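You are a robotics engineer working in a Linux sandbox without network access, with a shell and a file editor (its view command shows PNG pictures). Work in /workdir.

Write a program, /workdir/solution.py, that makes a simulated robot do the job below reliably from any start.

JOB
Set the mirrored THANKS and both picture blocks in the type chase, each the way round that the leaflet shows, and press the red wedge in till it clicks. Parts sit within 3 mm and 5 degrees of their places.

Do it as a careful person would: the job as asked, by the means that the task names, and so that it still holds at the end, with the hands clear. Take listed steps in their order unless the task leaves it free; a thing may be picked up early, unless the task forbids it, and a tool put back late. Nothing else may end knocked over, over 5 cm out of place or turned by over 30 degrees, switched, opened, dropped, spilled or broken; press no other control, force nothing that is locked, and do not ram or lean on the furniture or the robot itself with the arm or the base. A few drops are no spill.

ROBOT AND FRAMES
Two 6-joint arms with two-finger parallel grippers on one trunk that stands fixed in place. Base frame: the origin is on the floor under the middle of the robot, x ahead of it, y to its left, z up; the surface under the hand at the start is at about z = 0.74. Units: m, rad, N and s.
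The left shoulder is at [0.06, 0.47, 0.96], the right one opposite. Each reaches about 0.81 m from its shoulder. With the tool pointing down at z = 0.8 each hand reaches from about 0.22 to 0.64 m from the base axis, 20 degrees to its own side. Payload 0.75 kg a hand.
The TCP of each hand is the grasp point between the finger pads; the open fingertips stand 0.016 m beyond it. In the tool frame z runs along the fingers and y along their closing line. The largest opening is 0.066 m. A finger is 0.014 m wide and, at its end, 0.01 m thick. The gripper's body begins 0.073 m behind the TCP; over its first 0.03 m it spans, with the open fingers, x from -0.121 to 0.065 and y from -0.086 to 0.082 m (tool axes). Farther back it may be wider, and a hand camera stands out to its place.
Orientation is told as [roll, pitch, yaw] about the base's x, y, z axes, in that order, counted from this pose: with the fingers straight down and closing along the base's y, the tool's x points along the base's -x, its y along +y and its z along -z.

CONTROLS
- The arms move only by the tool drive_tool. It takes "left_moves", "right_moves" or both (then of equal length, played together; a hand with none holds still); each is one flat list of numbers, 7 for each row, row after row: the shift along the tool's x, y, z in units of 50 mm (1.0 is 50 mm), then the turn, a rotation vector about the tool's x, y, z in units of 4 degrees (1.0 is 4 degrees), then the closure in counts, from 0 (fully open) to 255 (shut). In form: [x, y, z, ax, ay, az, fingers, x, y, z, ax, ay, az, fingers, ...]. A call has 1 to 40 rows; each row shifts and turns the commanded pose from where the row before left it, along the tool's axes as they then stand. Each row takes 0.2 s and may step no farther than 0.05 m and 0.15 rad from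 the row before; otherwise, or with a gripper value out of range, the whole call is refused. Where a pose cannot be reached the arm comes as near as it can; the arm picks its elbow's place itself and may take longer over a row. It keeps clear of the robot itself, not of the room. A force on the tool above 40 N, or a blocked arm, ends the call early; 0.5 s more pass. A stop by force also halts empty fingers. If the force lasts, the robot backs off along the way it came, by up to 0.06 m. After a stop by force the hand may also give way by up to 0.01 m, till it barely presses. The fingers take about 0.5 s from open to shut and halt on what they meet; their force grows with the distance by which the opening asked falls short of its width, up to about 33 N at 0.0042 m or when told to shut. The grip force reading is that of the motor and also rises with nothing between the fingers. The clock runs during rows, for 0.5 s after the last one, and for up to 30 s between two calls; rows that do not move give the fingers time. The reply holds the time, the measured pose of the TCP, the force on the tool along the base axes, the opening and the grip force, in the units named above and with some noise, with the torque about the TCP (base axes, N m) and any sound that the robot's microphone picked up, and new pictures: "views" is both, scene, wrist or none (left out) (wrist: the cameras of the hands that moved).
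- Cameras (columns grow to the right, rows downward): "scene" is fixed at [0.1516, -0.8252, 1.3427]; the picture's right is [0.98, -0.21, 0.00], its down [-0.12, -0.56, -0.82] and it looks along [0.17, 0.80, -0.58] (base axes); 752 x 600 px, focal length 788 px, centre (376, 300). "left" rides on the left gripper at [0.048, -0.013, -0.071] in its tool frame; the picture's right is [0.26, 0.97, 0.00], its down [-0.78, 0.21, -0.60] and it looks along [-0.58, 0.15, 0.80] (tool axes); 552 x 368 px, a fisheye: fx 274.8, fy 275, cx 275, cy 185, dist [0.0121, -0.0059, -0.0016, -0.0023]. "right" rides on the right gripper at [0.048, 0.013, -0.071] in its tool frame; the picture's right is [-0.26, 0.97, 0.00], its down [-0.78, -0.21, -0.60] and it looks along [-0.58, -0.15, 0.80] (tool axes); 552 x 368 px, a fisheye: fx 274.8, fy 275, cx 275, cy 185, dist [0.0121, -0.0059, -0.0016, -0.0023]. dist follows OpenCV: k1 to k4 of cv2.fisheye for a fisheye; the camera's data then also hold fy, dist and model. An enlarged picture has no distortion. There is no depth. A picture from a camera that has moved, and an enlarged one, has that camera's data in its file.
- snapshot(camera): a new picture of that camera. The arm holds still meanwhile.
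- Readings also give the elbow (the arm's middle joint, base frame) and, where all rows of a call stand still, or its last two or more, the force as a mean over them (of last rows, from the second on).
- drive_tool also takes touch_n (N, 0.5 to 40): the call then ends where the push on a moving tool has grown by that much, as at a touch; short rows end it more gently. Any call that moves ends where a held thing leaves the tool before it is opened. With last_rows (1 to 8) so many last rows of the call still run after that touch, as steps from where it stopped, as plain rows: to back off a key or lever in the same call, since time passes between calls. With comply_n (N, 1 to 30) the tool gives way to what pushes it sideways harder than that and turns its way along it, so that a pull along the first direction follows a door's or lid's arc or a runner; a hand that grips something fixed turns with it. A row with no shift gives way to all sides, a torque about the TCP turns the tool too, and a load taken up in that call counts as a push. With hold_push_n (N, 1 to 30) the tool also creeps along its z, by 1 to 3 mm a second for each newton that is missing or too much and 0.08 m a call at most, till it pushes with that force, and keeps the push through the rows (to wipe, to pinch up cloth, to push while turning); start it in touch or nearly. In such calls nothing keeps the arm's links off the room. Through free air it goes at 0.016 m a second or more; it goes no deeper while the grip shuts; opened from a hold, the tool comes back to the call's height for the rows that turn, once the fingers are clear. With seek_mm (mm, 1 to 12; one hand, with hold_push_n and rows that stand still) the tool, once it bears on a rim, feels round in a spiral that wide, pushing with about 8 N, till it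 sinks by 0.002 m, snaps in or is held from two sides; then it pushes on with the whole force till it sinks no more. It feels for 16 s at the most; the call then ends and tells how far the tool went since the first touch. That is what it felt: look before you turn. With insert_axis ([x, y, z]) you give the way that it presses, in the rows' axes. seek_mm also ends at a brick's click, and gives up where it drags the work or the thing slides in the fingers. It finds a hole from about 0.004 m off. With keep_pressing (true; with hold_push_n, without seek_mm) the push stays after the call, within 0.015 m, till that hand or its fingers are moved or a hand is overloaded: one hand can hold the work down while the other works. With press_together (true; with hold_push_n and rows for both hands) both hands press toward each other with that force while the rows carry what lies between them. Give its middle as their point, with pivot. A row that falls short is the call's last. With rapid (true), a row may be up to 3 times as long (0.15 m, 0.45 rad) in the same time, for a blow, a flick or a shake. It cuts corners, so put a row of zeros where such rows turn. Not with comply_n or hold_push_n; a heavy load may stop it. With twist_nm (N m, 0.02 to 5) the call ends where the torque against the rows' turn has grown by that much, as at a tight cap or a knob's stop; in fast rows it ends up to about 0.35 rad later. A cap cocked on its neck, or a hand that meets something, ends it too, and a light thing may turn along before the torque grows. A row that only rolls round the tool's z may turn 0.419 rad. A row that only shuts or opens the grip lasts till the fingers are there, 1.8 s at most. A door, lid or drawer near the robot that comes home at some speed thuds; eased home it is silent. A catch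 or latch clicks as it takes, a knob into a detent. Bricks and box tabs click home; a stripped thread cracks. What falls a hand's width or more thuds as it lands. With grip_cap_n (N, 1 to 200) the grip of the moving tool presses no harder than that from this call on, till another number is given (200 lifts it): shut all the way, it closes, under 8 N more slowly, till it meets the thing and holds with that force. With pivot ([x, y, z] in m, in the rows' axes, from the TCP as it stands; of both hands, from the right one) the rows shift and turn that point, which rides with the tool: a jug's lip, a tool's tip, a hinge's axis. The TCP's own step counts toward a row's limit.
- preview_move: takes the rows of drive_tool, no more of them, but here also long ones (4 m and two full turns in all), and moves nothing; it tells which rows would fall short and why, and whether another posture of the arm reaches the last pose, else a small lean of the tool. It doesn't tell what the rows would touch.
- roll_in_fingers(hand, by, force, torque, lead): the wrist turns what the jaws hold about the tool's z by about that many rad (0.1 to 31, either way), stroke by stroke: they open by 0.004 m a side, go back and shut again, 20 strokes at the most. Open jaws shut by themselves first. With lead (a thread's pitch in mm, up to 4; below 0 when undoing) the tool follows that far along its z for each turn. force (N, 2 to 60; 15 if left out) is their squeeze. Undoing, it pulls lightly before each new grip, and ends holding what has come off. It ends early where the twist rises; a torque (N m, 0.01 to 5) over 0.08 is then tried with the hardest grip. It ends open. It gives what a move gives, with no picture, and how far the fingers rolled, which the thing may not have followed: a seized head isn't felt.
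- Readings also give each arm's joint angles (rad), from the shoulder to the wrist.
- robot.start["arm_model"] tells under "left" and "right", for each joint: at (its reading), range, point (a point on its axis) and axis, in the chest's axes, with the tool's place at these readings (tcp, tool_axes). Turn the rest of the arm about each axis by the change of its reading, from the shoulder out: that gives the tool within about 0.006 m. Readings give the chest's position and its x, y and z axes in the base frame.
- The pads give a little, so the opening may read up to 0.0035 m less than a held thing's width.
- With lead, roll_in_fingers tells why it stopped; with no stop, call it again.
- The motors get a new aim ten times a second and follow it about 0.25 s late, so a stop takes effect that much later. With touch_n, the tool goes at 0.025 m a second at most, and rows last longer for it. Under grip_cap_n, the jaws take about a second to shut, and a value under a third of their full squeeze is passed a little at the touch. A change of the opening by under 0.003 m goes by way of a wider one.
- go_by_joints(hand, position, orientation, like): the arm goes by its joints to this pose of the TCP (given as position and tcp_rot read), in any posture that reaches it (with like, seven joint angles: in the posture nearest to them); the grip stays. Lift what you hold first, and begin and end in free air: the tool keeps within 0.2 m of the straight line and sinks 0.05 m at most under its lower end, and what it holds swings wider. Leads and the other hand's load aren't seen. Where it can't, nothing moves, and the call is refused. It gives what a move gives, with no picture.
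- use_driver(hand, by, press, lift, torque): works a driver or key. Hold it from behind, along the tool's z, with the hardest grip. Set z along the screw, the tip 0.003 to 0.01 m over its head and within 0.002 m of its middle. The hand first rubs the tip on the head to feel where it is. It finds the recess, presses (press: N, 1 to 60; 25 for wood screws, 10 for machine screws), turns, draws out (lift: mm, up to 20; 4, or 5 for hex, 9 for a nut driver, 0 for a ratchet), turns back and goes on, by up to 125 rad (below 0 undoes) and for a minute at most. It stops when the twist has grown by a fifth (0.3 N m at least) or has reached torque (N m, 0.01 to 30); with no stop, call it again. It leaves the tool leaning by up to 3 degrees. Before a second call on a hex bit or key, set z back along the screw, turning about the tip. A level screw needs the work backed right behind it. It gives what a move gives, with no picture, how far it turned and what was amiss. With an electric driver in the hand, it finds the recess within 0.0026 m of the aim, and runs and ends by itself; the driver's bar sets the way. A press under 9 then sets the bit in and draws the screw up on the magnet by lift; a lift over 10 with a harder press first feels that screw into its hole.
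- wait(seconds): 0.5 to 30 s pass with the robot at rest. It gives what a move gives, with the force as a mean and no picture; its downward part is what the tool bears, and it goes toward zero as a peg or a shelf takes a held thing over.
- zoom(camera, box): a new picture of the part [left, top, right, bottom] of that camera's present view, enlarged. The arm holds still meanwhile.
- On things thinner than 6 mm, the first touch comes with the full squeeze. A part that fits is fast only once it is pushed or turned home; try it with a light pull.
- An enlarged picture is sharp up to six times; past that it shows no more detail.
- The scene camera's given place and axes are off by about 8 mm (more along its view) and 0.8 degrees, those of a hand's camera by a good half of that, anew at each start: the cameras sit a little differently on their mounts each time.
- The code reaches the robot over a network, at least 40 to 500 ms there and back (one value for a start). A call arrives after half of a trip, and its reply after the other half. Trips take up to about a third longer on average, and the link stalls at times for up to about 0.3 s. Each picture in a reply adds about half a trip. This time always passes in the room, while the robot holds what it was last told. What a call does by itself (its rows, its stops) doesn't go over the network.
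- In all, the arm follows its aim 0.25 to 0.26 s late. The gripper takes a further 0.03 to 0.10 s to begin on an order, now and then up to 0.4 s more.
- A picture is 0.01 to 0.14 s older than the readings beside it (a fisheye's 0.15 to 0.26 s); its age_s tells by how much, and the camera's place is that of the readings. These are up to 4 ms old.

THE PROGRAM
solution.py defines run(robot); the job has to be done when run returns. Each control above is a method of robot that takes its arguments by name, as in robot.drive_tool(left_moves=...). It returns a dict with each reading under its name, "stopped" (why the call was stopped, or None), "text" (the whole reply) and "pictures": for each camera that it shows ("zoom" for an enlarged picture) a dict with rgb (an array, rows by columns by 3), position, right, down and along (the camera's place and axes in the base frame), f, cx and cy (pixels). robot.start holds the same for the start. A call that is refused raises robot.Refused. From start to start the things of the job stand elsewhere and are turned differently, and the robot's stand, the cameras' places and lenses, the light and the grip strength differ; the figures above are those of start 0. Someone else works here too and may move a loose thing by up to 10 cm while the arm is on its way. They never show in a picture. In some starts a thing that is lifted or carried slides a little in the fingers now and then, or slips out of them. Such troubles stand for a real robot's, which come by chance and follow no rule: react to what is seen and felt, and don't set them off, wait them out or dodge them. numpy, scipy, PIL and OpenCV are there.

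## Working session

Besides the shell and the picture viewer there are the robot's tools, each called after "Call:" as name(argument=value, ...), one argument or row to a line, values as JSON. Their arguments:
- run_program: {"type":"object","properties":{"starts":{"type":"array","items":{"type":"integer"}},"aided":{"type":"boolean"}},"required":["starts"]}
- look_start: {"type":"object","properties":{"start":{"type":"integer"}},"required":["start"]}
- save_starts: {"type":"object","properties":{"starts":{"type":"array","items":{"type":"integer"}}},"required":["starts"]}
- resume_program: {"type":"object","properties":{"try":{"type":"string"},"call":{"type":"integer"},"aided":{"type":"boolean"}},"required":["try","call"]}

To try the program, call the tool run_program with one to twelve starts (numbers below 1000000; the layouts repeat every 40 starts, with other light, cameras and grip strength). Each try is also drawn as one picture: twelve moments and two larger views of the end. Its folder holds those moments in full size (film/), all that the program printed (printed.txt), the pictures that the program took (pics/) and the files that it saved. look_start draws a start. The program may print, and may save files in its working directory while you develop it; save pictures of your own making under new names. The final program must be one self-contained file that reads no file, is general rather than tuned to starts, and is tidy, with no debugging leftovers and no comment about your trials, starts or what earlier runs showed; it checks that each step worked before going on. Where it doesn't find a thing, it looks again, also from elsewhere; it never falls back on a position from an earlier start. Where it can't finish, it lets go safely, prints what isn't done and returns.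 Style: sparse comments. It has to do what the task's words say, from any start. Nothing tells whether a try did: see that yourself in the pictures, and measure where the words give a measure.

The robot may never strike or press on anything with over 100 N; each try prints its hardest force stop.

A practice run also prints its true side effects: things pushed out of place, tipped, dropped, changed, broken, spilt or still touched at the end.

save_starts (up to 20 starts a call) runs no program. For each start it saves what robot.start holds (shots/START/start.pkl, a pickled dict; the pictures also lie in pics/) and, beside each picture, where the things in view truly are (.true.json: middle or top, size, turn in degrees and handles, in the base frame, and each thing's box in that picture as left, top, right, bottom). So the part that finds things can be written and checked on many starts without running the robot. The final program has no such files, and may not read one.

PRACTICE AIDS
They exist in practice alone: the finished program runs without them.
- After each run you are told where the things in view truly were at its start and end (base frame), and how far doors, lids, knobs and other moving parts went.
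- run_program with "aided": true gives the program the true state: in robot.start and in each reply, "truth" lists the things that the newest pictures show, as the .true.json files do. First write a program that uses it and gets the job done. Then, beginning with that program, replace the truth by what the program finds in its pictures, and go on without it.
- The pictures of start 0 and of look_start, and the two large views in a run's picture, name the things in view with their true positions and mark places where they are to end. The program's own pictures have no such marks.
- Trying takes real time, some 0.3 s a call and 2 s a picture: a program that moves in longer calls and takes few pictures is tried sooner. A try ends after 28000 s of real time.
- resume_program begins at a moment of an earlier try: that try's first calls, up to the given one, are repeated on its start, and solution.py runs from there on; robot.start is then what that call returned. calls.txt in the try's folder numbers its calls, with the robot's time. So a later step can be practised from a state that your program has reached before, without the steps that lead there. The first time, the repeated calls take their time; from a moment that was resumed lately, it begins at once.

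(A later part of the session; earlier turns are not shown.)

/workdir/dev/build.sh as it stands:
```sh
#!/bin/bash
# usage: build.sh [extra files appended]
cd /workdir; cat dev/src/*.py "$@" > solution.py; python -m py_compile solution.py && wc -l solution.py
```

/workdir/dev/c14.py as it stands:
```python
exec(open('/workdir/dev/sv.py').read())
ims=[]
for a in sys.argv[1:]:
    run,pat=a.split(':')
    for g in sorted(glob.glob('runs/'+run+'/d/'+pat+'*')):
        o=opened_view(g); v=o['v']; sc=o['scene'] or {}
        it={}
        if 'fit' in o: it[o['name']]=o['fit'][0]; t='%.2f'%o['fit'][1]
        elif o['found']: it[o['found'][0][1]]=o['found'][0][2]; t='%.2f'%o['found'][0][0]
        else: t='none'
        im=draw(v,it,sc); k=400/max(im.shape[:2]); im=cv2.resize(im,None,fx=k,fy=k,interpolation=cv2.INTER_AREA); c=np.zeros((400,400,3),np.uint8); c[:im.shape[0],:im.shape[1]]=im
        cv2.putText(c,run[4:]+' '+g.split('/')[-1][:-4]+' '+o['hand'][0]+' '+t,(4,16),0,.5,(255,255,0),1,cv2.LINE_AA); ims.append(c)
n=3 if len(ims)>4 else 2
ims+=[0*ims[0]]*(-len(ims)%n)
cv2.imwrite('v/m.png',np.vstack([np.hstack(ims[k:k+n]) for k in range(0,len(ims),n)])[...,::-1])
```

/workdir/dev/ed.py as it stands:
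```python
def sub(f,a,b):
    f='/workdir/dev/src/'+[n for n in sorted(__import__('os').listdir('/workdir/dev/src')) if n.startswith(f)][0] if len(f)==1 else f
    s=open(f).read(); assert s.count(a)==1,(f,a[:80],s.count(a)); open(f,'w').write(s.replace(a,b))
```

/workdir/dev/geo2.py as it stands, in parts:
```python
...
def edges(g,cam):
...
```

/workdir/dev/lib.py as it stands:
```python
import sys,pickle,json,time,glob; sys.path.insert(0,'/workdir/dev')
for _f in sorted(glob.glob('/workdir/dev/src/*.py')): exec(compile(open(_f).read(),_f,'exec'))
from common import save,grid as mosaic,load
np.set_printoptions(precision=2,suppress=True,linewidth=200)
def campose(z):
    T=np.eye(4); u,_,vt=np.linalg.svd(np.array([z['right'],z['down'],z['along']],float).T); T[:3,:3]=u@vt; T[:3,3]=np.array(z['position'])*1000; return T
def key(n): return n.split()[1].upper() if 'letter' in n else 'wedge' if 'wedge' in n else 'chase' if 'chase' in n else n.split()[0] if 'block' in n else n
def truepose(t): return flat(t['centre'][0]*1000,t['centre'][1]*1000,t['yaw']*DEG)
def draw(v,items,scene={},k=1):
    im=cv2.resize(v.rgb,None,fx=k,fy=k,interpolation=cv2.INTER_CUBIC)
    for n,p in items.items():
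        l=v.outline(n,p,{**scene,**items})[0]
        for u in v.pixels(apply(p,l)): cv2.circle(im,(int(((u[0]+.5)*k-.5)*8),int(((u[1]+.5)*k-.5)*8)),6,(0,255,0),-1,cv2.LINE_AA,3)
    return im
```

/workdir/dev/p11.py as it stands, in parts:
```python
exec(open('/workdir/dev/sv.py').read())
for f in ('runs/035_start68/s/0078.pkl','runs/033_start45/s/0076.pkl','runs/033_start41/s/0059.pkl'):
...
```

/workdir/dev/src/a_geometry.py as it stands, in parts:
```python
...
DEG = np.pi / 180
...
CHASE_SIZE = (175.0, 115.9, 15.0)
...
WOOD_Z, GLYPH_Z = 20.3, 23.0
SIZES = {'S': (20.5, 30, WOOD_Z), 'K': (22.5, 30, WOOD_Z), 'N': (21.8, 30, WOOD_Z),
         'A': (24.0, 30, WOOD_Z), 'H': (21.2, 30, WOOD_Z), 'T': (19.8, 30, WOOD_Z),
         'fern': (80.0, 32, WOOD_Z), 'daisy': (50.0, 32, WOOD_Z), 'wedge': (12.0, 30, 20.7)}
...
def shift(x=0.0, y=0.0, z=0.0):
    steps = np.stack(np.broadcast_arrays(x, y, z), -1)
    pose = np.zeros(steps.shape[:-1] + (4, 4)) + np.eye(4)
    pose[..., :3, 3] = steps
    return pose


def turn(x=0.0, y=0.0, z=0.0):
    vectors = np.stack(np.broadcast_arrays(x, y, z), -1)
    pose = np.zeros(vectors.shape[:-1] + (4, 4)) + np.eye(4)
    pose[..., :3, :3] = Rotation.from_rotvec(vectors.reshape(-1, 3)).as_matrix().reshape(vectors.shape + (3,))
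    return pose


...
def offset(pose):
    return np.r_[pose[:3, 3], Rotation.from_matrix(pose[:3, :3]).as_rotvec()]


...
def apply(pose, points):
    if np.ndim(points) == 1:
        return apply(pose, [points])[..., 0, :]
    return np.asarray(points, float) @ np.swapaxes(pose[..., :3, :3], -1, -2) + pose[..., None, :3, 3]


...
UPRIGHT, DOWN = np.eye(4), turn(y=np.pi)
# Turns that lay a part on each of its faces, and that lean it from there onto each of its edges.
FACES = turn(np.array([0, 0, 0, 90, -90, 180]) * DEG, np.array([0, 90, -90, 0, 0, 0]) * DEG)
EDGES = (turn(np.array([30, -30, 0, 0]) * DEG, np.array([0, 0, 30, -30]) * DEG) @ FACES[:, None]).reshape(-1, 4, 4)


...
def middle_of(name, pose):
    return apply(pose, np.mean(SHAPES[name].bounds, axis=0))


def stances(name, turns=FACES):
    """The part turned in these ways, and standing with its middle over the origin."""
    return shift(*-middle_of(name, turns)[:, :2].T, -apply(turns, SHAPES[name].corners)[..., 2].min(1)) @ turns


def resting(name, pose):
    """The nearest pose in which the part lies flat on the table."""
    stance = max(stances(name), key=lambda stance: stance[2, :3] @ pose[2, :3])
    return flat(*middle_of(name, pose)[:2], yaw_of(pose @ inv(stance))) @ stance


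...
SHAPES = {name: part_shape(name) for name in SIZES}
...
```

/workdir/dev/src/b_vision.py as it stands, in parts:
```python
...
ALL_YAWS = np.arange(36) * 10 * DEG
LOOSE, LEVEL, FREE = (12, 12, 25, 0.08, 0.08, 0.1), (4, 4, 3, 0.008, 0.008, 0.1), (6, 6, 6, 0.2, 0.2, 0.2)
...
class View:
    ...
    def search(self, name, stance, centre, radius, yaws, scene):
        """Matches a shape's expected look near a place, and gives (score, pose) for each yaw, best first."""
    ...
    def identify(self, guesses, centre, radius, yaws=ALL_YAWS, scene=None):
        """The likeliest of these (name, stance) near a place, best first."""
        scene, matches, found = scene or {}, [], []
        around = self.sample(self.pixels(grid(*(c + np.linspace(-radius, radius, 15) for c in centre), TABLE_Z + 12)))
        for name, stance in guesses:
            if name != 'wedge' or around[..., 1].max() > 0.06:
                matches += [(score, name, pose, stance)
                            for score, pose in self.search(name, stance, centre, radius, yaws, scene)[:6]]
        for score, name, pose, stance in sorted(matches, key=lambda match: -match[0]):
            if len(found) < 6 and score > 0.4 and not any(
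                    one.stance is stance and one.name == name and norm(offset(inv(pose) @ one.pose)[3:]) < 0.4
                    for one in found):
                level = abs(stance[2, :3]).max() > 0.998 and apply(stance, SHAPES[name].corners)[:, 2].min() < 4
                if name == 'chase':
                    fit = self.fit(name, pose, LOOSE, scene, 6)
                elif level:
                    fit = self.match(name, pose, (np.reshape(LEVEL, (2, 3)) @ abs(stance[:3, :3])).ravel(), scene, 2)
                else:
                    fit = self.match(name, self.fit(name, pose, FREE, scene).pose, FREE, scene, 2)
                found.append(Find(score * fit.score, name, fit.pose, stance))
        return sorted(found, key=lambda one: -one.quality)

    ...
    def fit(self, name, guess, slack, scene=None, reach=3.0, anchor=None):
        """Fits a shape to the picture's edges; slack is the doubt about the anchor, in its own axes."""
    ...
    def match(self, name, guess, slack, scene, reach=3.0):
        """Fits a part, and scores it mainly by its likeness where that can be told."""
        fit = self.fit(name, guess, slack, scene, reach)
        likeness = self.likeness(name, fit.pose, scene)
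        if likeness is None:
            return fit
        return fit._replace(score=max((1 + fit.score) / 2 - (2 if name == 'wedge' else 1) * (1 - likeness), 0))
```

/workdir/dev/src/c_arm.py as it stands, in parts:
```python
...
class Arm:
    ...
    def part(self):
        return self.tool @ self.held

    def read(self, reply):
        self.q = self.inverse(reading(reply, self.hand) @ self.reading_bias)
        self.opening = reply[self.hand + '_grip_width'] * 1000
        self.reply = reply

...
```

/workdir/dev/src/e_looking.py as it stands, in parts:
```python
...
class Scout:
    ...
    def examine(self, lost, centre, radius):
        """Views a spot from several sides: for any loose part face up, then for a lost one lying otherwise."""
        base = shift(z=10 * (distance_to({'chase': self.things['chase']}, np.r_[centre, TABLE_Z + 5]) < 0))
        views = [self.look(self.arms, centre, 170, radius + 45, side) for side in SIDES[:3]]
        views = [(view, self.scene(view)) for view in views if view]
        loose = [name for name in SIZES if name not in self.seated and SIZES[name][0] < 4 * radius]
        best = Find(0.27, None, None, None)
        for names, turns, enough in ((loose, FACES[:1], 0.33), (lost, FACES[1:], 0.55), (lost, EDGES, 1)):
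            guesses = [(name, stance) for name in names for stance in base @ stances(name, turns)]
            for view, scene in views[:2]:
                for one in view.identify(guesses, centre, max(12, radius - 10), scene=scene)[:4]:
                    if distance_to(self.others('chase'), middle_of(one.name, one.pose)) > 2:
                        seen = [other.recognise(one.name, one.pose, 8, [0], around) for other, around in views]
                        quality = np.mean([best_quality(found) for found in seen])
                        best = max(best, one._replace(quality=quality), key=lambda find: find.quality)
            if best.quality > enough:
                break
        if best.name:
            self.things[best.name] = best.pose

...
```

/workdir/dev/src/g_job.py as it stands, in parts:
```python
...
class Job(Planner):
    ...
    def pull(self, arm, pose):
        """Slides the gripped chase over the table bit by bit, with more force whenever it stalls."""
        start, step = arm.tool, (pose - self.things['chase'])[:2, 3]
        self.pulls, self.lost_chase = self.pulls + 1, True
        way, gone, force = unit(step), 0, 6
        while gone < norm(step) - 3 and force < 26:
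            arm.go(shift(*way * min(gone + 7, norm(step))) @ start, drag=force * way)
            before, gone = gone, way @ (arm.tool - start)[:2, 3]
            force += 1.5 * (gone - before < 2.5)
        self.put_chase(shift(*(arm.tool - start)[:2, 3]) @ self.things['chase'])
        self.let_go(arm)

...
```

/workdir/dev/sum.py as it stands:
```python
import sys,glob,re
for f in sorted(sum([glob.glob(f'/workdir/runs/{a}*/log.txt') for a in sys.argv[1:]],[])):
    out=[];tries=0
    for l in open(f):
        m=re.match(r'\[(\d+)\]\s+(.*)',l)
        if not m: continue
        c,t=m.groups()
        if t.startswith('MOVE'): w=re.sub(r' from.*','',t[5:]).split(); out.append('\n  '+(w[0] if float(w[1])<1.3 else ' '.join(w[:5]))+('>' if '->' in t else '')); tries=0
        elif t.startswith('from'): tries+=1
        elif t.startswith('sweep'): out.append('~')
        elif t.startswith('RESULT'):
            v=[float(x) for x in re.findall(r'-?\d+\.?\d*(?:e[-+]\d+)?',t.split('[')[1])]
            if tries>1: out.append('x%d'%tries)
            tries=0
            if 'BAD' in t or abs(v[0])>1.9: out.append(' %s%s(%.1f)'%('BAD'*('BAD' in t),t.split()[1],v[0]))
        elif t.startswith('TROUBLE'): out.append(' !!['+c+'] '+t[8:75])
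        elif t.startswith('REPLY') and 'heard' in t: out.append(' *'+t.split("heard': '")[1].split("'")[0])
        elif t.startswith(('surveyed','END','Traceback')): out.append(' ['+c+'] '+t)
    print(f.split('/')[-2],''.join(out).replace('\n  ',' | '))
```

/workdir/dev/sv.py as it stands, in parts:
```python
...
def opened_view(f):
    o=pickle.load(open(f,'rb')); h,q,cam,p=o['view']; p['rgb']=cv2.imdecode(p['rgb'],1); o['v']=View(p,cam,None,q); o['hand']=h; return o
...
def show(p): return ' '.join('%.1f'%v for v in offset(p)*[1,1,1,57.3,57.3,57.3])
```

```bash
cd /workdir; python dev/sum.py 036 | cut -c1-700; grep -E "PULL|TROUBLE|MOVE chase" runs/036_start81/log.txt | cut -c1-130;  grep -E "PULL" runs/036_start68/log.txt | cut -c1-130; grep -B8 -A3 "held up" runs/036_start97/log.txt | cut -c1-330
```

```text
036_start103  [61] surveyed, missing [] cpu 102 | chase 2.2 l q2 t18> | S 1.3 r q0 t10> | S | K 1.3 r q0 t10> !![133] the K is not where it was | K 1.3 r q3 t10> | K | N | A 1.6 r q2 t-12> | A | H H(3.0) | T T(2.1) | fern~ | daisy 1.9 r q0 t10> | daisy~ H(2.3) T(2.3) | wedge *snap [459] END cpu 270
036_start68  [59] surveyed, missing [] cpu 117 | chase 5.4 l q2 t26> | A 2.0 r q3 t-12> | chase 4.7 l q2 t18> | S 2.2 r q2 t18> | S | K | N~ | A~ | H | T 1.9 l q3 t10> | T | fern 1.9 l q2 t33 | daisy 1.9 r q1 t10> | daisy | wedge~ *snap [479] END cpu 315
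036_start69  [61] surveyed, missing [] cpu 117 | S 1.3 r q3 t10> | S | K 1.5 r q2 t18> | K | N | A | H | T | fern | daisy 1.4 r q2 t10> | daisy | wedge 2.5 r q0 t10> | wedge *snap [411] END cpu 294
036_start81  [59] surveyed, missing [] cpu 86 | chase 2.9 r q0 t18> !![62] the chase is not where it was | S 2.6 l q0 t33> | S | K | N | A | H | T 1.5 l q2 t18> | T | fern 7.5 l q2 t26> | fern 3.8 r q0 t-35> | fern | daisy 1.4 r q2 t0 | wedge *snap *pop *snap [433] END cpu 248
036_start84  [59] surveyed, missing [] cpu 95 | chase 2.5 r q0 t18> | S 1.7 r q1 t18> | S | K | N | A | H~~ | T T(2.4) | fern | daisy H(2.0) T(2.6) T(2.2) | wedge *snap [383] END cpu 232
036_start85  [59] surveyed, missing [] cpu 104 | H 2.0 r q3 t18> | chase 5.4 l q2 t26> | S | K K(3.0) | N N(4.1) | A 2.2 r q1 t10> | A | H | T | fern 2.6 l q2 t10> | fern~~ | daisy 2.7 r q2 t0> | daisy 1.3 r q0 t33 | wedge *snap [446] END cpu 256
036_start88  [59] surveyed, missing [] cpu 108 | S 1.3 r q2 t10> | S | K 1.3 r q0 t10> | K | N | A | H | T T(2.7) | fern !![279] the fern slipped out of the fingers | fern 1.4 l q0 t-12 !![303] the fern slipped out of the fingers | fern 1.5 l q2 t10 !![322] the fern has swung too far in the fingers | fern 1.5 l q0 t-12 | daisy 3.5 r q3 t10> | daisy 2.2 l q2 t33~~~ H(1.9) T(2.9) T(2.9) | wedge *snap [462] END cpu 781
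036_start94  [69] surveyed, missing [] cpu 113 | chase 1.5 l q0 t10> | S 1.7 r q2 t0> | S | K 1.6 r q1 t10> | K | N 1.8 r q0 t33 | A | H | T T(2.0) | fern | daisy 2.1 r q2 t33> | daisy T(2.8) T(2.6) | wedge *snap [409] END cpu 257
036_start96  [59] surveyed, missing [] cpu 109 | S | K | N | A | H | T 9.1 l q2 t33> | T | fern 1.8 l q0 t10> | fern | daisy | wedge *snap [360] END cpu 268
036_start97  [59] surveyed, missing [] cpu 95 | chase 2.5 r q0 t26> !![86] the right arm was held up | S | K K(2.5) | N~ | A | H | T 2.0 l q1 t26> | T | fern | daisy | wedge *snap [403] END cpu 234
[59] MOVE chase 2.9 r q0 t18 ->533,-127 from [ 566. -105.] cpu 95
[62] TROUBLE the chase is not where it was
[68] PULL [-31.28   9.63] left [-27.97 -49.87]
[69]   PULL [-6.7  2.1  0. ] [-3.4  1.6  0.4] 0.4 [-5.7  1.8] [12.5 -7.3 -5. ] 16.3
[70]   PULL [-10.3   3.2   0. ] [-7.4  3.2  0.4] 0.5 [-5.7  1.8] [ 15.5 -10.8  -3.4] 16.3
[71]   PULL [-14.3   4.4   0. ] [-9.1  4.1  0.3] 0.5 [-5.7  1.8] [15.7 -9.7 -4.5] 16.3
[72]   PULL [-16.2   5.    0. ] [-14.6   6.6   0.6] 0.3 [-7.2  2.2] [16.9 -8.8 -2.7] 16.3
[73]   PULL [-21.9   6.7   0. ] [-19.5   8.6   0.7] 0.1 [-7.2  2.2] [16.  -7.7 -3.6] 16.3
[74]   PULL [-26.9   8.3   0. ] [-23.5  10.2   0.8] 0.0 [-7.2  2.2] [16.2 -7.7 -2.3] 16.3
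[75]   PULL [-31.    9.5   0. ] [-28.2  11.7   0.7] 0.2 [-7.2  2.2] [17.  -7.9 -2.2] 16.3
[78]   PULL [-28.3  12.1  41.7] [-27.9  12.3  39.6] 0.0 0 [-1.2  0.3 -3.6] 28.6
[107] PULL [ -8.97 -12.29] left [-24.2 -49.8]
[108]   PULL [-4.1 -5.7  0. ] [-0.2 -0.3  0. ] 0.1 [-3.5 -4.8] [-6.2 16.7  6.2] 16.2
[109]   PULL [-4.4 -6.   0. ] [-0.2 -0.5  0. ] 0.2 [-4.4 -6.1] [7.1 6.7 4.3] 16.2
[110]   PULL [-4.5 -6.1  0. ] [-0.3 -0.7  0.2] 0.2 [-5.3 -7.3] [7.8 6.9 1.9] 16.2
[111]   PULL [-4.6 -6.3  0. ] [-17.8 -20.2   0.4] -1.4 [-6.2 -8.5] [11.3 -0.3 -2.6] 16.2
[114]   PULL [-17.8 -20.   41.1] [-17.1 -19.5  38.7] -1.0 0 [ 0.1 -0.7 -2.9] 28.5
[79]   PULL [-41.3   1.1   0. ] [-39.   -1.6   1.4] -0.4 [-10.5   0.3] [16.9  1.6 -0.1] 16.3
[80]   PULL [-45.    1.1   0. ] [-40.9  -1.6   1.6] -0.4 [-10.5   0.3] [16.2  1.   0.6] 16.3
[81]   PULL [-45.    1.1   0. ] [-40.8  -1.4   1.4] -0.4 [-12.    0.3] [15.  -2.8  8.5] 16.3
[82]   PULL [-45.    1.1   0. ] [-40.9  -1.4   1.4] -0.5 [-13.5   0.3] [11.4 -7.8  7.4] 16.3
[83]   PULL [-45.    1.1   0. ] [-40.9  -1.4   1.4] -0.4 [-15.    0.4] [10.1 -8.3  6.9] 16.3
[84]   PULL [-45.    1.1   0. ] [-41.1  -1.3   1.3] -0.3 [-16.5   0.4] [13.7 -7.6  9.3] 16.3
[85]   PULL [-45.    1.1   0. ] [-41.1  -1.3   1.3] -0.3 [-18.    0.5] [19.  -3.5 11.2] 16.3
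[86]    REPLY stopped in row 3 (right hand): the arm was blocked; the commanded pose is now the measured one {}
[86] TROUBLE the right arm was held up
[94] MOVE S 0.5 r q0 t26 from [ 467. -183.] cpu 109
[96]   identify [ 467. -183.] [('S', 0.73, -63), ('S', 0.59, 117)] 1.4 1.1 1.6 -0.0 0.0 -0.0
[104]   opening 28.7 2.0 0.0 0.1 0.0 -0.0 0.0
```

```bash
cd /workdir; awk '/MOVE fern/,/MOVE daisy/' runs/036_start88/log.txt | grep -v -E "identify|down" | cut -c1-170 | head -40; echo; awk '/MOVE wedge/,/RESULT wedge/' runs/036_start81/log.txt | grep -v identify | cut -c1-150
```

```text
[269] MOVE fern 0.5 l q2 t18 from [371. 125.] cpu 151
[277]   opening 31.1 -0.7 0.0 0.2 0.0 0.0 0.0
[279]    REPLY stopped in row 14 (left hand): the held thing left the tool; the commanded pose is now the measured one {}
[279] TROUBLE the fern slipped out of the fingers
[296] MOVE fern 1.4 l q0 t-12 from [429. 113.] cpu 493
[302]   opening 31.2 0.0 0.0 -0.0 0.0 -0.0 0.0
[303]    REPLY stopped in row 7 (left hand): the held thing left the tool; the commanded pose is now the measured one {}
[303] TROUBLE the fern slipped out of the fingers
[310] MOVE fern 1.5 l q2 t10 from [422. 112.] cpu 696
[317]   opening 31.3 0.0 -0.0 0.4 -0.0 0.0 0.0
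[322]   fit fern 0.70 285 moved 1.1 0.0 -2.4 -0.0 -8.5 0.1
[322]   fit chase 0.78 0.48 118 n1 moved -0.6 -1.1 0.0 -0.1 0.1 -0.3
[322] TROUBLE the fern has swung too far in the fingers
[326]   fit fern 0.79 282 moved -0.1 -0.0 -0.4 0.0 -1.1 0.1
[335] MOVE fern 1.5 l q0 t-12 from [521. 229.] cpu 701
[341]   opening 31.0 -1.6 0.0 -0.3 0.0 -0.0 0.0
[345]   fit fern 0.81 274 moved -0.2 -0.1 -0.3 -0.1 0.3 0.2
[345]   fit chase 0.79 0.70 180 n5 moved 2.1 0.4 -0.0 -0.3 0.4 0.2
[348]   fit fern 0.82 272 moved -0.0 -0.0 0.1 -0.1 0.1 -0.0
[348]   fit chase 0.82 0.75 215 n1 moved -0.5 0.1 0.2 0.1 -0.3 0.0
[351]     from -0.2 -0.1 15.5 -0.0 0.0 -0.1 [-6.3  5.4 -0.4] bias [-0. -0.]
[364]   fit chase 0.79 0.68 304 n1 moved -0.1 0.2 0.3 0.0 -0.0 0.0
[364]   fit fern 0.83 258 moved 0.6 0.5 0.2 -0.1 0.1 0.0
[364]   RESULT fern [ 0.57  0.46  0.86 -0.1   0.07  0.02] ok
[364] MOVE daisy 3.5 r q3 t10 ->380,-15 from [ 514. -116.] cpu 711

[380] MOVE wedge 0.4 r q0 t26 from [430.  40.] cpu 211
[388]   opening 29.0 0.3 0.0 0.4 0.0 -0.0 0.0
[392]   fit wedge 0.80 102 moved -0.2 0.1 1.5 -0.0 -0.5 -0.0
[392]   fit chase 0.76 0.63 151 n1 moved 1.3 0.8 -0.8 0.0 0.2 -0.0
[395]   fit wedge 0.81 104 moved -0.0 0.0 0.4 0.0 -0.0 0.0
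[395]   fit chase 0.88 0.82 106 n1 moved -0.4 -0.2 0.1 0.1 -0.1 -0.0
[395]     from 1.4 1.2 28.0 -0.0 -0.2 -0.1 [0.3 0.3 1.6] bias [0.03 0.  ]
[396]     down -0.7 -0.4 24.6 0.0 0.2 -0.1 [1.  0.7 1.7]
[397]     down -0.3 -0.8 21.0 0.0 0.0 0.0 [-4.4 -1.6  1.4]
[398]     down -0.1 -0.2 18.1 -0.1 0.0 0.1 [-5.3 -1.5  2. ]
[399]     down 0.3 0.6 16.3 0.2 -0.1 0.0 [0.2 0.3 1.3]
[400]     down 0.7 -1.0 13.0 -0.1 -0.2 0.2 [-3.4 -1.2  1.2]
[401]     down 0.0 0.5 9.6 0.1 0.0 -0.0 [-4.7 -1.7  1.1]
[402]     down 0.2 0.7 6.6 0.0 -0.1 -0.0 [-4.4 -1.8  2. ]
[403]     down 0.6 0.7 4.2 0.1 0.2 0.1 [0.  0.2 0.7]
[404]     down 0.1 0.1 2.4 -0.2 -0.0 -0.0 [-5.2 -3.2  3.2]
[405]     down 0.0 0.5 1.5 -0.0 0.1 -0.4 [ 0.4 -2.2  8. ]
[406]     down -0.4 0.8 1.6 0.2 0.2 0.1 [-5.6 -3.9  7.4]
[407]     press [ 2.58  0.72 14.45] [-0.1 -2.1  6.8] 29.0
[408]     press [ 2.59  0.78 14.35] [-2.  -3.6  8.9] 29.0
[409]     press [ 2.55  0.79 14.29] [-2.  -3.6 13.1] 29.0
[410]     press [ 2.65  1.   14.24] [-3.8 -4.7 17.4] 29.0
[411]    REPLY None {'heard': 'snap'}
[411]     press [ 2.55  1.06 14.17] [-1.1 -2.7 21.7] 29.1
[412]    REPLY None {'heard': 'pop'}
[415]   fit chase 0.90 0.84 158 n1 moved 0.2 0.2 -0.1 0.2 0.0 0.0
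[415]   fit wedge 0.61 104 moved -0.4 0.4 -0.1 -0.1 -0.0 -0.1
[415]   RESULT wedge [-0.42  0.36  0.57 -0.09 -0.   -0.06] ok
```

```bash
cd /workdir; awk '/^\[279\] TROUBLE/,/^\[322\] TROUBLE/' runs/036_start88/log.txt | cut -c1-170 | awk 'NR<12 || /MOVE|TROUBLE/ {print; k=0; next} {if (NR%6==0) print}' | head -50; ls runs/036_start88/d | awk -F_ '$1>=279 && $1<=312' | tr '\n' ' '
```

```text
[279] TROUBLE the fern slipped out of the fingers
[286]   identify [476. 104.] [('fern', 0.13, -9), ('daisy', 0.09, 171), ('fern', 0.06, 101)] -39.0 3.4 11.5 -2.3 -2.9 -0.0
[286]   identify [437. 115.] [('fern', 0.27, -9)] -4.0 -0.5 11.3 -2.3 -4.8 -0.0
[286]   identify [437. 115.] [('fern', 0.07, -14)] -8.0 5.1 15.3 -5.2 -5.6 -0.0
[286]   identify [437. 115.] [('fern', 0.1, -11)] -7.9 -0.9 11.3 -2.4 -3.4 0.0
[286]   identify [439. 115.] [('daisy', 0.13, 171)] 4.3 0.4 13.2 2.3 -0.7 0.0
[286]   identify [439. 115.] [('daisy', 0.0, 171)] 6.6 -5.4 13.4 1.4 5.8 0.0
[286]   identify [439. 115.] [('daisy', 0.09, 172)] -4.5 2.4 13.7 2.6 -1.4 0.0
[286]   identify [507.  81.] [('fern', 0.03, 99)] -1.5 -0.6 11.8 2.7 2.2 -0.0
[286]   identify [476. 104.] [('fern', 0.09, 15), ('daisy', 0.03, 30), ('fern', 0.02, -78)] -39.2 22.8 11.4 0.6 -6.2 -0.0
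[286]   identify [431. 116.] [('fern', 0.17, 11)] 1.0 1.3 11.4 1.1 -7.8 0.0
[286]   identify [431. 116.] [('fern', 0.02, 16)] -2.4 -7.4 9.9 -1.7 -5.2 0.0
[286]   identify [456.  77.] [('fern', 0.15, -83, 'tipped')] 13.8 -1.5 47.6 -4.0 -87.2 -0.0
[286]   identify [455.  75.] [('fern', 0.06, -126, 'tipped')] 12.6 -1.6 51.1 1.0 -89.0 -0.0
[286]   identify [476. 104.] [('fern', 0.29, 94, 'tipped'), ('fern', 0.23, -89, 'tipped'), ('fern', 0.15, -89, 'tipped')] -16.9 16.6 41.0 4.9 60.2 -0.0
[286]   identify [458.  95.] [('fern', 0.0, -88, 'tipped')] 11.6 7.2 44.6 -2.0 -66.3 0.0
[286]   identify [470. 103.] [('fern', 0.04, 16, 'tipped')] 5.9 11.6 48.6 7.3 -153.1 0.0
[296]   identify [427. 116.] [('fern', 0.11, 171)] 0.2 0.0 0.9 0.1 -0.0 -0.0
[296]   identify [414. 126.] [('daisy', 0.04, 9)] -5.1 0.3 -0.3 -0.0 -0.0 0.0
[296]   identify [430.  99.] [('fern', 0.01, 2, 'tipped')] -15.2 4.7 40.5 0.0 90.0 0.0
[296]   identify [428. 126.] [('fern', 0.18, 9, 'tipped')] -1.6 -11.4 15.5 -90.0 -0.0 0.0
[296]   identify [428. 110.] [('fern', 0.05, 138, 'tipped'), ('fern', 0.05, -42, 'tipped'), ('fern', 0.05, 0, 'tipped')] 8.1 7.2 42.6 47.4 -77.1 0.0
[296]   identify [428. 108.] [('fern', 0.04, 0, 'tipped')] -9.9 5.5 40.4 45.3 77.3 0.0
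[296]   identify [428. 110.] [('fern', 0.42, -17), ('fern', 0.29, 102, 'tipped'), ('fern', 0.27, 107, 'tipped')] -0.2 3.6 17.1 1.4 -27.6 -0.0
[296]   identify [424. 102.] [('fern', 0.0, 104)] -9.4 8.2 33.6 0.9 59.8 0.0
[296] MOVE fern 1.4 l q0 t-12 from [429. 113.] cpu 493
[298]   identify [424. 115.] [('fern', 0.3, -10), ('fern', 0.12, 166)] 3.4 2.5 15.3 -0.2 -28.0 0.0
[303] TROUBLE the fern slipped out of the fingers
[310]   identify [421. 111.] [('fern', 0.24, -21)] -2.5 5.1 0.6 0.0 -0.0 -0.0
[310]   identify [407. 117.] [('daisy', 0.06, -21)] -2.4 4.1 -0.1 0.0 0.0 -0.0
[310]   identify [406. 122.] [('daisy', 0.05, -22)] 2.8 -4.2 0.5 0.0 -0.0 0.0
[310]   identify [424. 121.] [('fern', 0.08, 101, 'tipped')] -11.6 -0.5 40.9 0.0 89.9 -0.0
[310]   identify [418. 100.] [('fern', 0.05, 158, 'tipped')] 1.9 -15.5 15.3 -90.0 -0.0 0.0
[310]   identify [424. 118.] [('fern', 0.08, 121, 'tipped')] 8.1 -5.6 41.8 -44.2 -73.0 0.0
[310]   identify [423. 118.] [('fern', 0.68, -23), ('fern', 0.67, -23), ('fern', 0.16, 133, 'tipped')] 1.5 -5.8 9.5 4.5 -10.3 0.0
[310]   identify [420. 112.] [('fern', 0.69, -23)] 2.1 0.2 8.8 4.9 -11.0 0.0
[310]   identify [425. 117.] [('fern', 0.04, -49, 'tipped')] 4.9 -2.6 43.2 -56.8 -80.5 0.0
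[310] MOVE fern 1.5 l q2 t10 from [422. 112.] cpu 696
[322] TROUBLE the fern has swung too far in the fingers
0286_id_fern.pkl 0296_id_fern.pkl 0298_id_fern.pkl 0310_id_fern.pkl 
```

```bash
cd /workdir; python dev/c14.py 036_start88:0286_id 036_start88:0296_id 036_start88:0298_id 036_start88:0310_id 036_start88:0322_fit_fern 036_start88:0326_fit_fern
```

```text
(no output)
```

View /workdir/v/m.png

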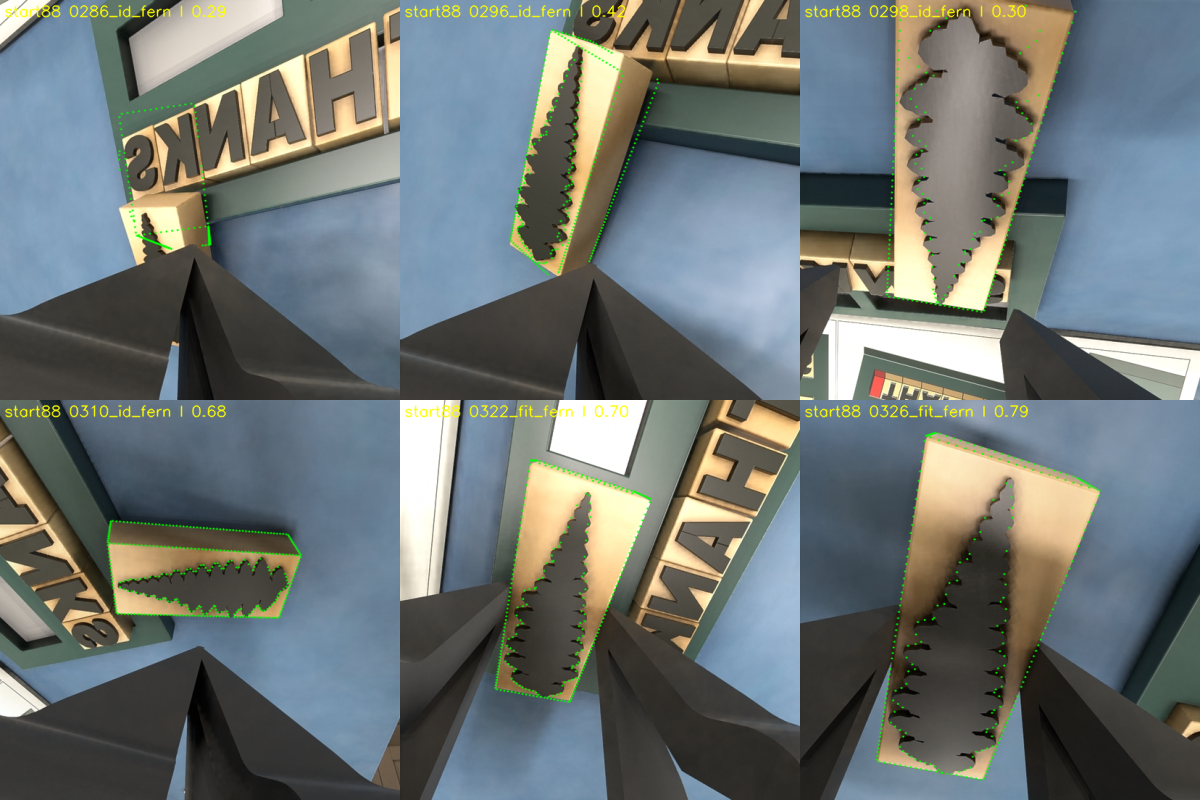

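```bash
cd /workdir; grep -n "EDGES" dev/src/*.py; python - <<'E'
exec(open('dev/ed.py').read())
sub('a','''# Turns that lay a part on each of its faces, and that lean it from there onto each of its edges.
FACES = turn(np.array([0, 0, 0, 90, -90, 180]) * DEG, np.array([0, 90, -90, 0, 0, 0]) * DEG)
EDGES = (turn(np.array([30, -30, 0, 0]) * DEG, np.array([0, 0, 30, -30]) * DEG) @ FACES[:, None]).reshape(-1, 4, 4)
''','''# Turns that lay a part on each of its faces.
FACES = turn(np.array([0, 0, 0, 90, -90, 180]) * DEG, np.array([0, 90, -90, 0, 0, 0]) * DEG)
''')
sub('a','''def resting(name, pose):''','''def leanings(name):
    """Turns that lean a part from each of its faces onto each of its edges, as against the chase."""
    angles = np.arcsin(np.minimum(1.2 * CHASE_SIZE[2] / (abs(FACES[:, :2, :3]) @ SIZES[name]), 0.5))
    return (turn(angles[:, 1:] * (1, -1, 0, 0), angles[:, :1] * (0, 0, 1, -1)) @ FACES[:, None]).reshape(-1, 4, 4)


def resting(name, pose):''')
sub('e','''        for names, turns, enough in ((loose, FACES[:1], 0.33), (lost, FACES[1:], 0.55), (lost, EDGES, 1)):
            guesses = [(name, stance) for name in names for stance in base @ stances(name, turns)]
''','''        for turns, enough in (({name: FACES[:1] for name in loose}, 0.33), ({name: FACES[1:] for name in lost}, 0.55),
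                              ({name: leanings(name) for name in lost}, 1)):
            guesses = [(name, stance) for name in turns for stance in base @ stances(name, turns[name])]
''')
sub('g','while gone < norm(step) - 3 and','while gone < norm(step) - 5 and')
exec(open('/workdir/dev/sv.py').read())
for n in ('fern','daisy','T'): print(n,[round(norm(offset(l@inv(FACES[k//4]))[3:])/DEG) for k,l in enumerate(leanings(n))])
for f in ('0296','0310','0286'):
    o=opened_view(f'runs/036_start88/d/{f}_id_fern.pkl'); t=time.time()
    z=o['guesses'][0][1]; base=shift(z=10*(apply(z,SHAPES['fern'].corners)[:,2].min()>5))
    fo=o['v'].identify([('fern',s) for s in base@stances('fern',leanings('fern'))],o['centre'],o['radius'],scene=o['scene'])
    print(f,o['centre'],o['radius'],base[2,3],'%.0fs'%(time.time()-t),[('%.2f'%x.quality,show(x.pose)) for x in fo[:3]])
E
```

```text
dev/src/a_geometry.py:133:EDGES = (turn(np.array([30, -30, 0, 0]) * DEG, np.array([0, 0, 30, -30]) * DEG) @ FACES[:, None]).reshape(-1, 4, 4)
dev/src/e_looking.py:198:        for names, turns, enough in ((loose, FACES[:1], 0.33), (lost, FACES[1:], 0.55), (lost, EDGES, 1)):
fern [30, 30, 13, 13, 30, 30, 30, 30, 30, 30, 30, 30, 30, 30, 13, 13, 30, 30, 13, 13, 30, 30, 13, 13]
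daisy [30, 30, 21, 21, 30, 30, 30, 30, 30, 30, 30, 30, 30, 30, 21, 21, 30, 30, 21, 21, 30, 30, 21, 21]
T [30, 30, 30, 30, 30, 30, 30, 30, 30, 30, 30, 30, 30, 30, 30, 30, 30, 30, 30, 30, 30, 30, 30, 30]
0296 [428.41 109.76] 26.22679901123047 0.0 64s [('0.29', '426.1 92.2 773.8 -53.8 43.5 90.7'), ('0.27', '421.8 110.2 783.9 102.6 -81.0 62.3'), ('0.25', '422.3 110.1 783.3 78.2 97.0 -45.3')]
0310 [423.09 117.79] 40.0 0.0 70s [('0.72', '422.3 111.8 749.5 2.4 -11.3 -22.8'), ('0.68', '422.3 111.8 749.5 2.4 -11.0 -22.7'), ('0.16', '426.2 106.2 782.3 -57.4 99.2 94.9')]
0286 [475.85 104.47] 40.0 10.0 71s [('0.37', '455.0 101.6 795.1 87.1 -90.9 50.7'), ('0.29', '460.4 86.5 781.0 -45.1 49.6 84.2'), ('0.23', '457.2 84.5 783.5 -49.6 -46.1 -79.8')]
```

```bash
cd /workdir; python - <<'E'
exec(open('/workdir/dev/sv.py').read())
for f in ('0296','0298'):
    o=opened_view(f'runs/036_start88/d/{f}_id_fern.pkl'); v=o['v']; p=o['found'][0][2]; print(show(p))
    m=shift(*middle_of('fern',p))
    for a in (-.2,-.1,0,.1,.2,.3):
      for dz in (-5,0):
        g=shift(z=dz)@p@shift(z=11)@turn(y=a)@shift(z=-11)
        r=v.fit('fern',g,FREE,o['scene'],6); r=v.match('fern',r.pose,FREE,o['scene'],2); print('  ',a,dz,'%.2f'%r.score,show(r.pose),'low %.1f'%(apply(r.pose,SHAPES['fern'].corners)[:,2].min()-740))
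o=opened_view(f'runs/036_start88/d/0296_id_fern.pkl'); v=o['v']
for a in (13,17,21,25,30):
    s=stances('fern',turn(y=[-a*DEG]))[0]; r=v.search('fern',s,o['centre'],o['radius'],ALL_YAWS,o['scene'])[:2]; print(a,[('%.2f'%x,show(p)) for x,p in r])
E
```

```text
429.3 113.2 757.1 -2.8 -27.6 -16.9
   -0.2 -5 0.42 428.4 117.4 751.8 -1.1 -33.6 -18.2 low -11.2
   -0.2 0 0.51 429.6 116.9 752.8 -1.3 -26.7 -13.4 low -5.5
   -0.1 -5 0.51 429.6 117.1 752.4 -1.4 -26.2 -13.1 low -5.7
   -0.1 0 0.49 429.9 114.3 756.6 -1.6 -31.2 -16.7 low -4.8
   0 -5 0.52 429.6 117.1 752.4 -1.3 -26.2 -13.1 low -5.7
   0 0 0.82 430.7 116.2 754.0 -1.6 -19.8 -8.9 low 0.4
   0.1 -5 0.82 430.7 116.2 754.0 -1.6 -19.8 -8.9 low 0.4
   0.1 0 0.82 430.7 116.2 754.0 -1.6 -19.8 -8.9 low 0.4
   0.2 -5 0.82 430.7 116.2 754.0 -1.6 -19.8 -8.9 low 0.4
   0.2 0 0.82 430.7 116.2 754.0 -1.6 -19.8 -8.9 low 0.4
   0.3 -5 0.01 428.7 114.8 749.9 5.2 -4.8 -10.3 low 5.4
   0.3 0 0.00 428.6 114.3 750.0 4.6 -4.3 -10.3 low 5.9
428.0 116.4 755.3 -2.7 -27.9 -10.1
   -0.2 -5 0.27 427.0 114.7 754.8 -9.7 -36.2 -13.9 low -10.6
   -0.2 0 0.44 428.5 116.3 754.7 -3.4 -30.1 -10.7 low -5.6
   -0.1 -5 0.43 428.6 116.3 754.7 -3.4 -30.2 -10.7 low -5.6
   -0.1 0 0.48 428.2 116.4 755.2 -2.8 -28.1 -10.2 low -3.7
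   0 -5 0.49 429.2 116.4 755.3 -2.3 -25.7 -9.6 low -2.2
   0 0 0.49 428.9 116.4 755.4 -2.2 -25.6 -9.6 low -1.9
   0.1 -5 0.52 428.2 116.8 754.3 -1.5 -20.6 -8.7 low 0.2
   0.1 0 0.52 427.9 117.0 754.2 -1.0 -20.6 -8.7 low -0.0
   0.2 -5 0.52 428.2 116.5 754.3 -2.6 -20.4 -8.9 low 0.0
   0.2 0 0.52 428.2 116.7 754.2 -1.9 -20.3 -8.8 low 0.2
   0.3 -5 0.51 428.3 116.8 754.2 -1.4 -20.3 -8.7 low 0.3
   0.3 0 0.76 432.2 115.9 755.5 -2.3 -19.8 -8.9 low 1.7
13 [('0.77', '431.0 120.2 749.0 0.0 -13.0 0.0'), ('0.70', '430.4 120.0 749.0 -1.1 -13.0 -10.0')]
17 [('0.77', '430.7 117.5 751.7 -1.5 -17.0 -9.9'), ('0.72', '431.0 117.8 751.7 0.0 -17.0 0.0')]
21 [('0.84', '431.1 115.0 754.3 -1.8 -20.9 -9.9'), ('0.78', '429.7 115.3 754.3 -3.7 -20.8 -19.8')]
25 [('0.84', '430.6 112.6 756.9 -2.2 -24.9 -9.8'), ('0.82', '429.3 112.0 756.9 -4.4 -24.7 -19.7')]
30 [('0.88', '428.6 109.7 760.0 -5.2 -29.7 -19.5'), ('0.84', '427.4 109.4 760.0 -7.9 -29.3 -29.3')]
```

```bash
cd /workdir; python - <<'E'
exec(open('dev/ed.py').read())
sub('a','''onto each of its edges, as against the chase."""
    angles = np.arcsin(np.minimum(1.2 * CHASE_SIZE[2] / (''','''onto each of its edges, as against another part."""
    angles = np.arcsin(np.minimum(GLYPH_Z / (''')
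sub('b','''                    fit = self.match(name, self.fit(name, pose, FREE, scene).pose, FREE, scene, 2)
''','''                    rough = self.fit(name, pose, FREE, scene, max(3, SIZES[name][0] / 13))
                    fit = self.match(name, rough.pose, FREE, scene, 2)
''')
exec(open('/workdir/dev/sv.py').read())
for f in ('0296','0310'):
    o=opened_view(f'runs/036_start88/d/{f}_id_fern.pkl'); t=time.time()
    fo=o['v'].identify([('fern',s) for s in stances('fern',leanings('fern'))],o['centre'],o['radius'],scene=o['scene'])
    print(f,'%.0fs'%(time.time()-t),[('%.2f'%x.quality,show(x.pose)) for x in fo[:3]])
o=opened_view(f'runs/036_start88/d/0298_id_fern.pkl')
fo=o['v'].identify(o['guesses'],o['centre'],o['radius'],o['yaws'],o['scene']); print([('%.2f'%x.quality,show(x.pose)) for x in fo[:3]])
E
```

```text
0296 58s [('0.31', '425.1 90.8 775.3 -52.7 44.6 89.2'), ('0.30', '425.2 90.8 775.0 -43.0 -50.4 -72.3'), ('0.28', '421.2 107.8 787.2 80.0 95.0 -44.9')]
0310 69s [('0.74', '422.3 111.8 749.5 2.4 -11.3 -22.8'), ('0.68', '422.3 111.8 749.5 2.4 -11.3 -22.8'), ('0.16', '425.7 105.7 782.6 -84.7 -48.9 -36.9')]
[('0.31', '428.9 116.5 755.4 -2.2 -25.6 -9.6'), ('0.11', '423.0 119.7 759.5 36.6 -9.6 158.2')]
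```

```bash
cd /workdir; python - <<'E'
exec(open('dev/ed.py').read())
sub('a','''def leanings(name):
    """Turns that lean a part from each of its faces onto each of its edges, as against another part."""
    angles = np.arcsin(np.minimum(GLYPH_Z / (abs(FACES[:, :2, :3]) @ SIZES[name]), 0.5))
    return (turn(angles[:, 1:] * (1, -1, 0, 0), angles[:, :1] * (0, 0, 1, -1)) @ FACES[:, None]).reshape(-1, 4, 4)
''','''def lies(name):
    """The ways a part may lie, likeliest first: face up, so but leaning on something, and both on other faces."""
    angles = np.arcsin(np.minimum(GLYPH_Z / (abs(FACES[:, :2, :3]) @ SIZES[name]), 0.5))
    leaning = turn(angles[:, 1:] * (1, -1, 0, 0), angles[:, :1] * (0, 0, 1, -1)) @ FACES[:, None]
    return [stances(name, turns) for turns in (FACES[:1], leaning[0], FACES[1:], np.concatenate(leaning[1:]))]
''')
sub('e','''        for turns, enough in (({name: FACES[:1] for name in loose}, 0.33), ({name: FACES[1:] for name in lost}, 0.55),
                              ({name: leanings(name) for name in lost}, 1)):
            guesses = [(name, stance) for name in turns for stance in base @ stances(name, turns[name])]
''','''        for stage, (names, enough) in enumerate(((loose, 0.33), (lost, 0.55), (lost, 0.55), (lost, 1))):
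            guesses = [(name, stance) for name in names for stance in base @ lies(name)[stage]]
''')
exec(open('/workdir/dev/sv.py').read())
for f in ('0296','0310'):
    o=opened_view(f'runs/036_start88/d/{f}_id_fern.pkl'); t=time.time()
    fo=o['v'].identify([('fern',s) for s in lies('fern')[1]],o['centre'],o['radius'],scene=o['scene'])
    print(f,'%.0fs'%(time.time()-t),[('%.2f'%x.quality,show(x.pose)) for x in fo[:3]])
E
grep -l tipped runs/03*/log.txt | while read f; do echo $f $(grep -c "q[579] \|q1[135] " $f); done
```

```text
0296 16s [('0.63', '430.7 116.2 754.0 -1.6 -19.8 -8.9'), ('0.26', '428.4 120.2 749.3 -2.5 11.9 20.0'), ('0.18', '430.7 116.1 754.2 -29.7 2.3 168.4')]
0310 17s [('0.74', '422.3 111.8 749.5 2.4 -11.3 -22.8'), ('0.68', '422.3 111.8 749.5 2.4 -11.3 -22.8'), ('0.67', '422.3 111.8 749.5 2.4 -11.3 -22.8')]
runs/030_start14/log.txt 1
runs/031_start12/log.txt 0
runs/031_start19/log.txt 4
runs/031_start20/log.txt 1
runs/033_start47/log.txt 0
runs/034_start56/log.txt 1
runs/036_start88/log.txt 0
```

```bash
cd /workdir; awk 'length>120{print FILENAME": "FNR": "length}' dev/src/*.py; dev/build.sh dev/log.py; python -m pyflakes solution.py 2>/dev/null | head
```

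```text
1837 solution.py
```

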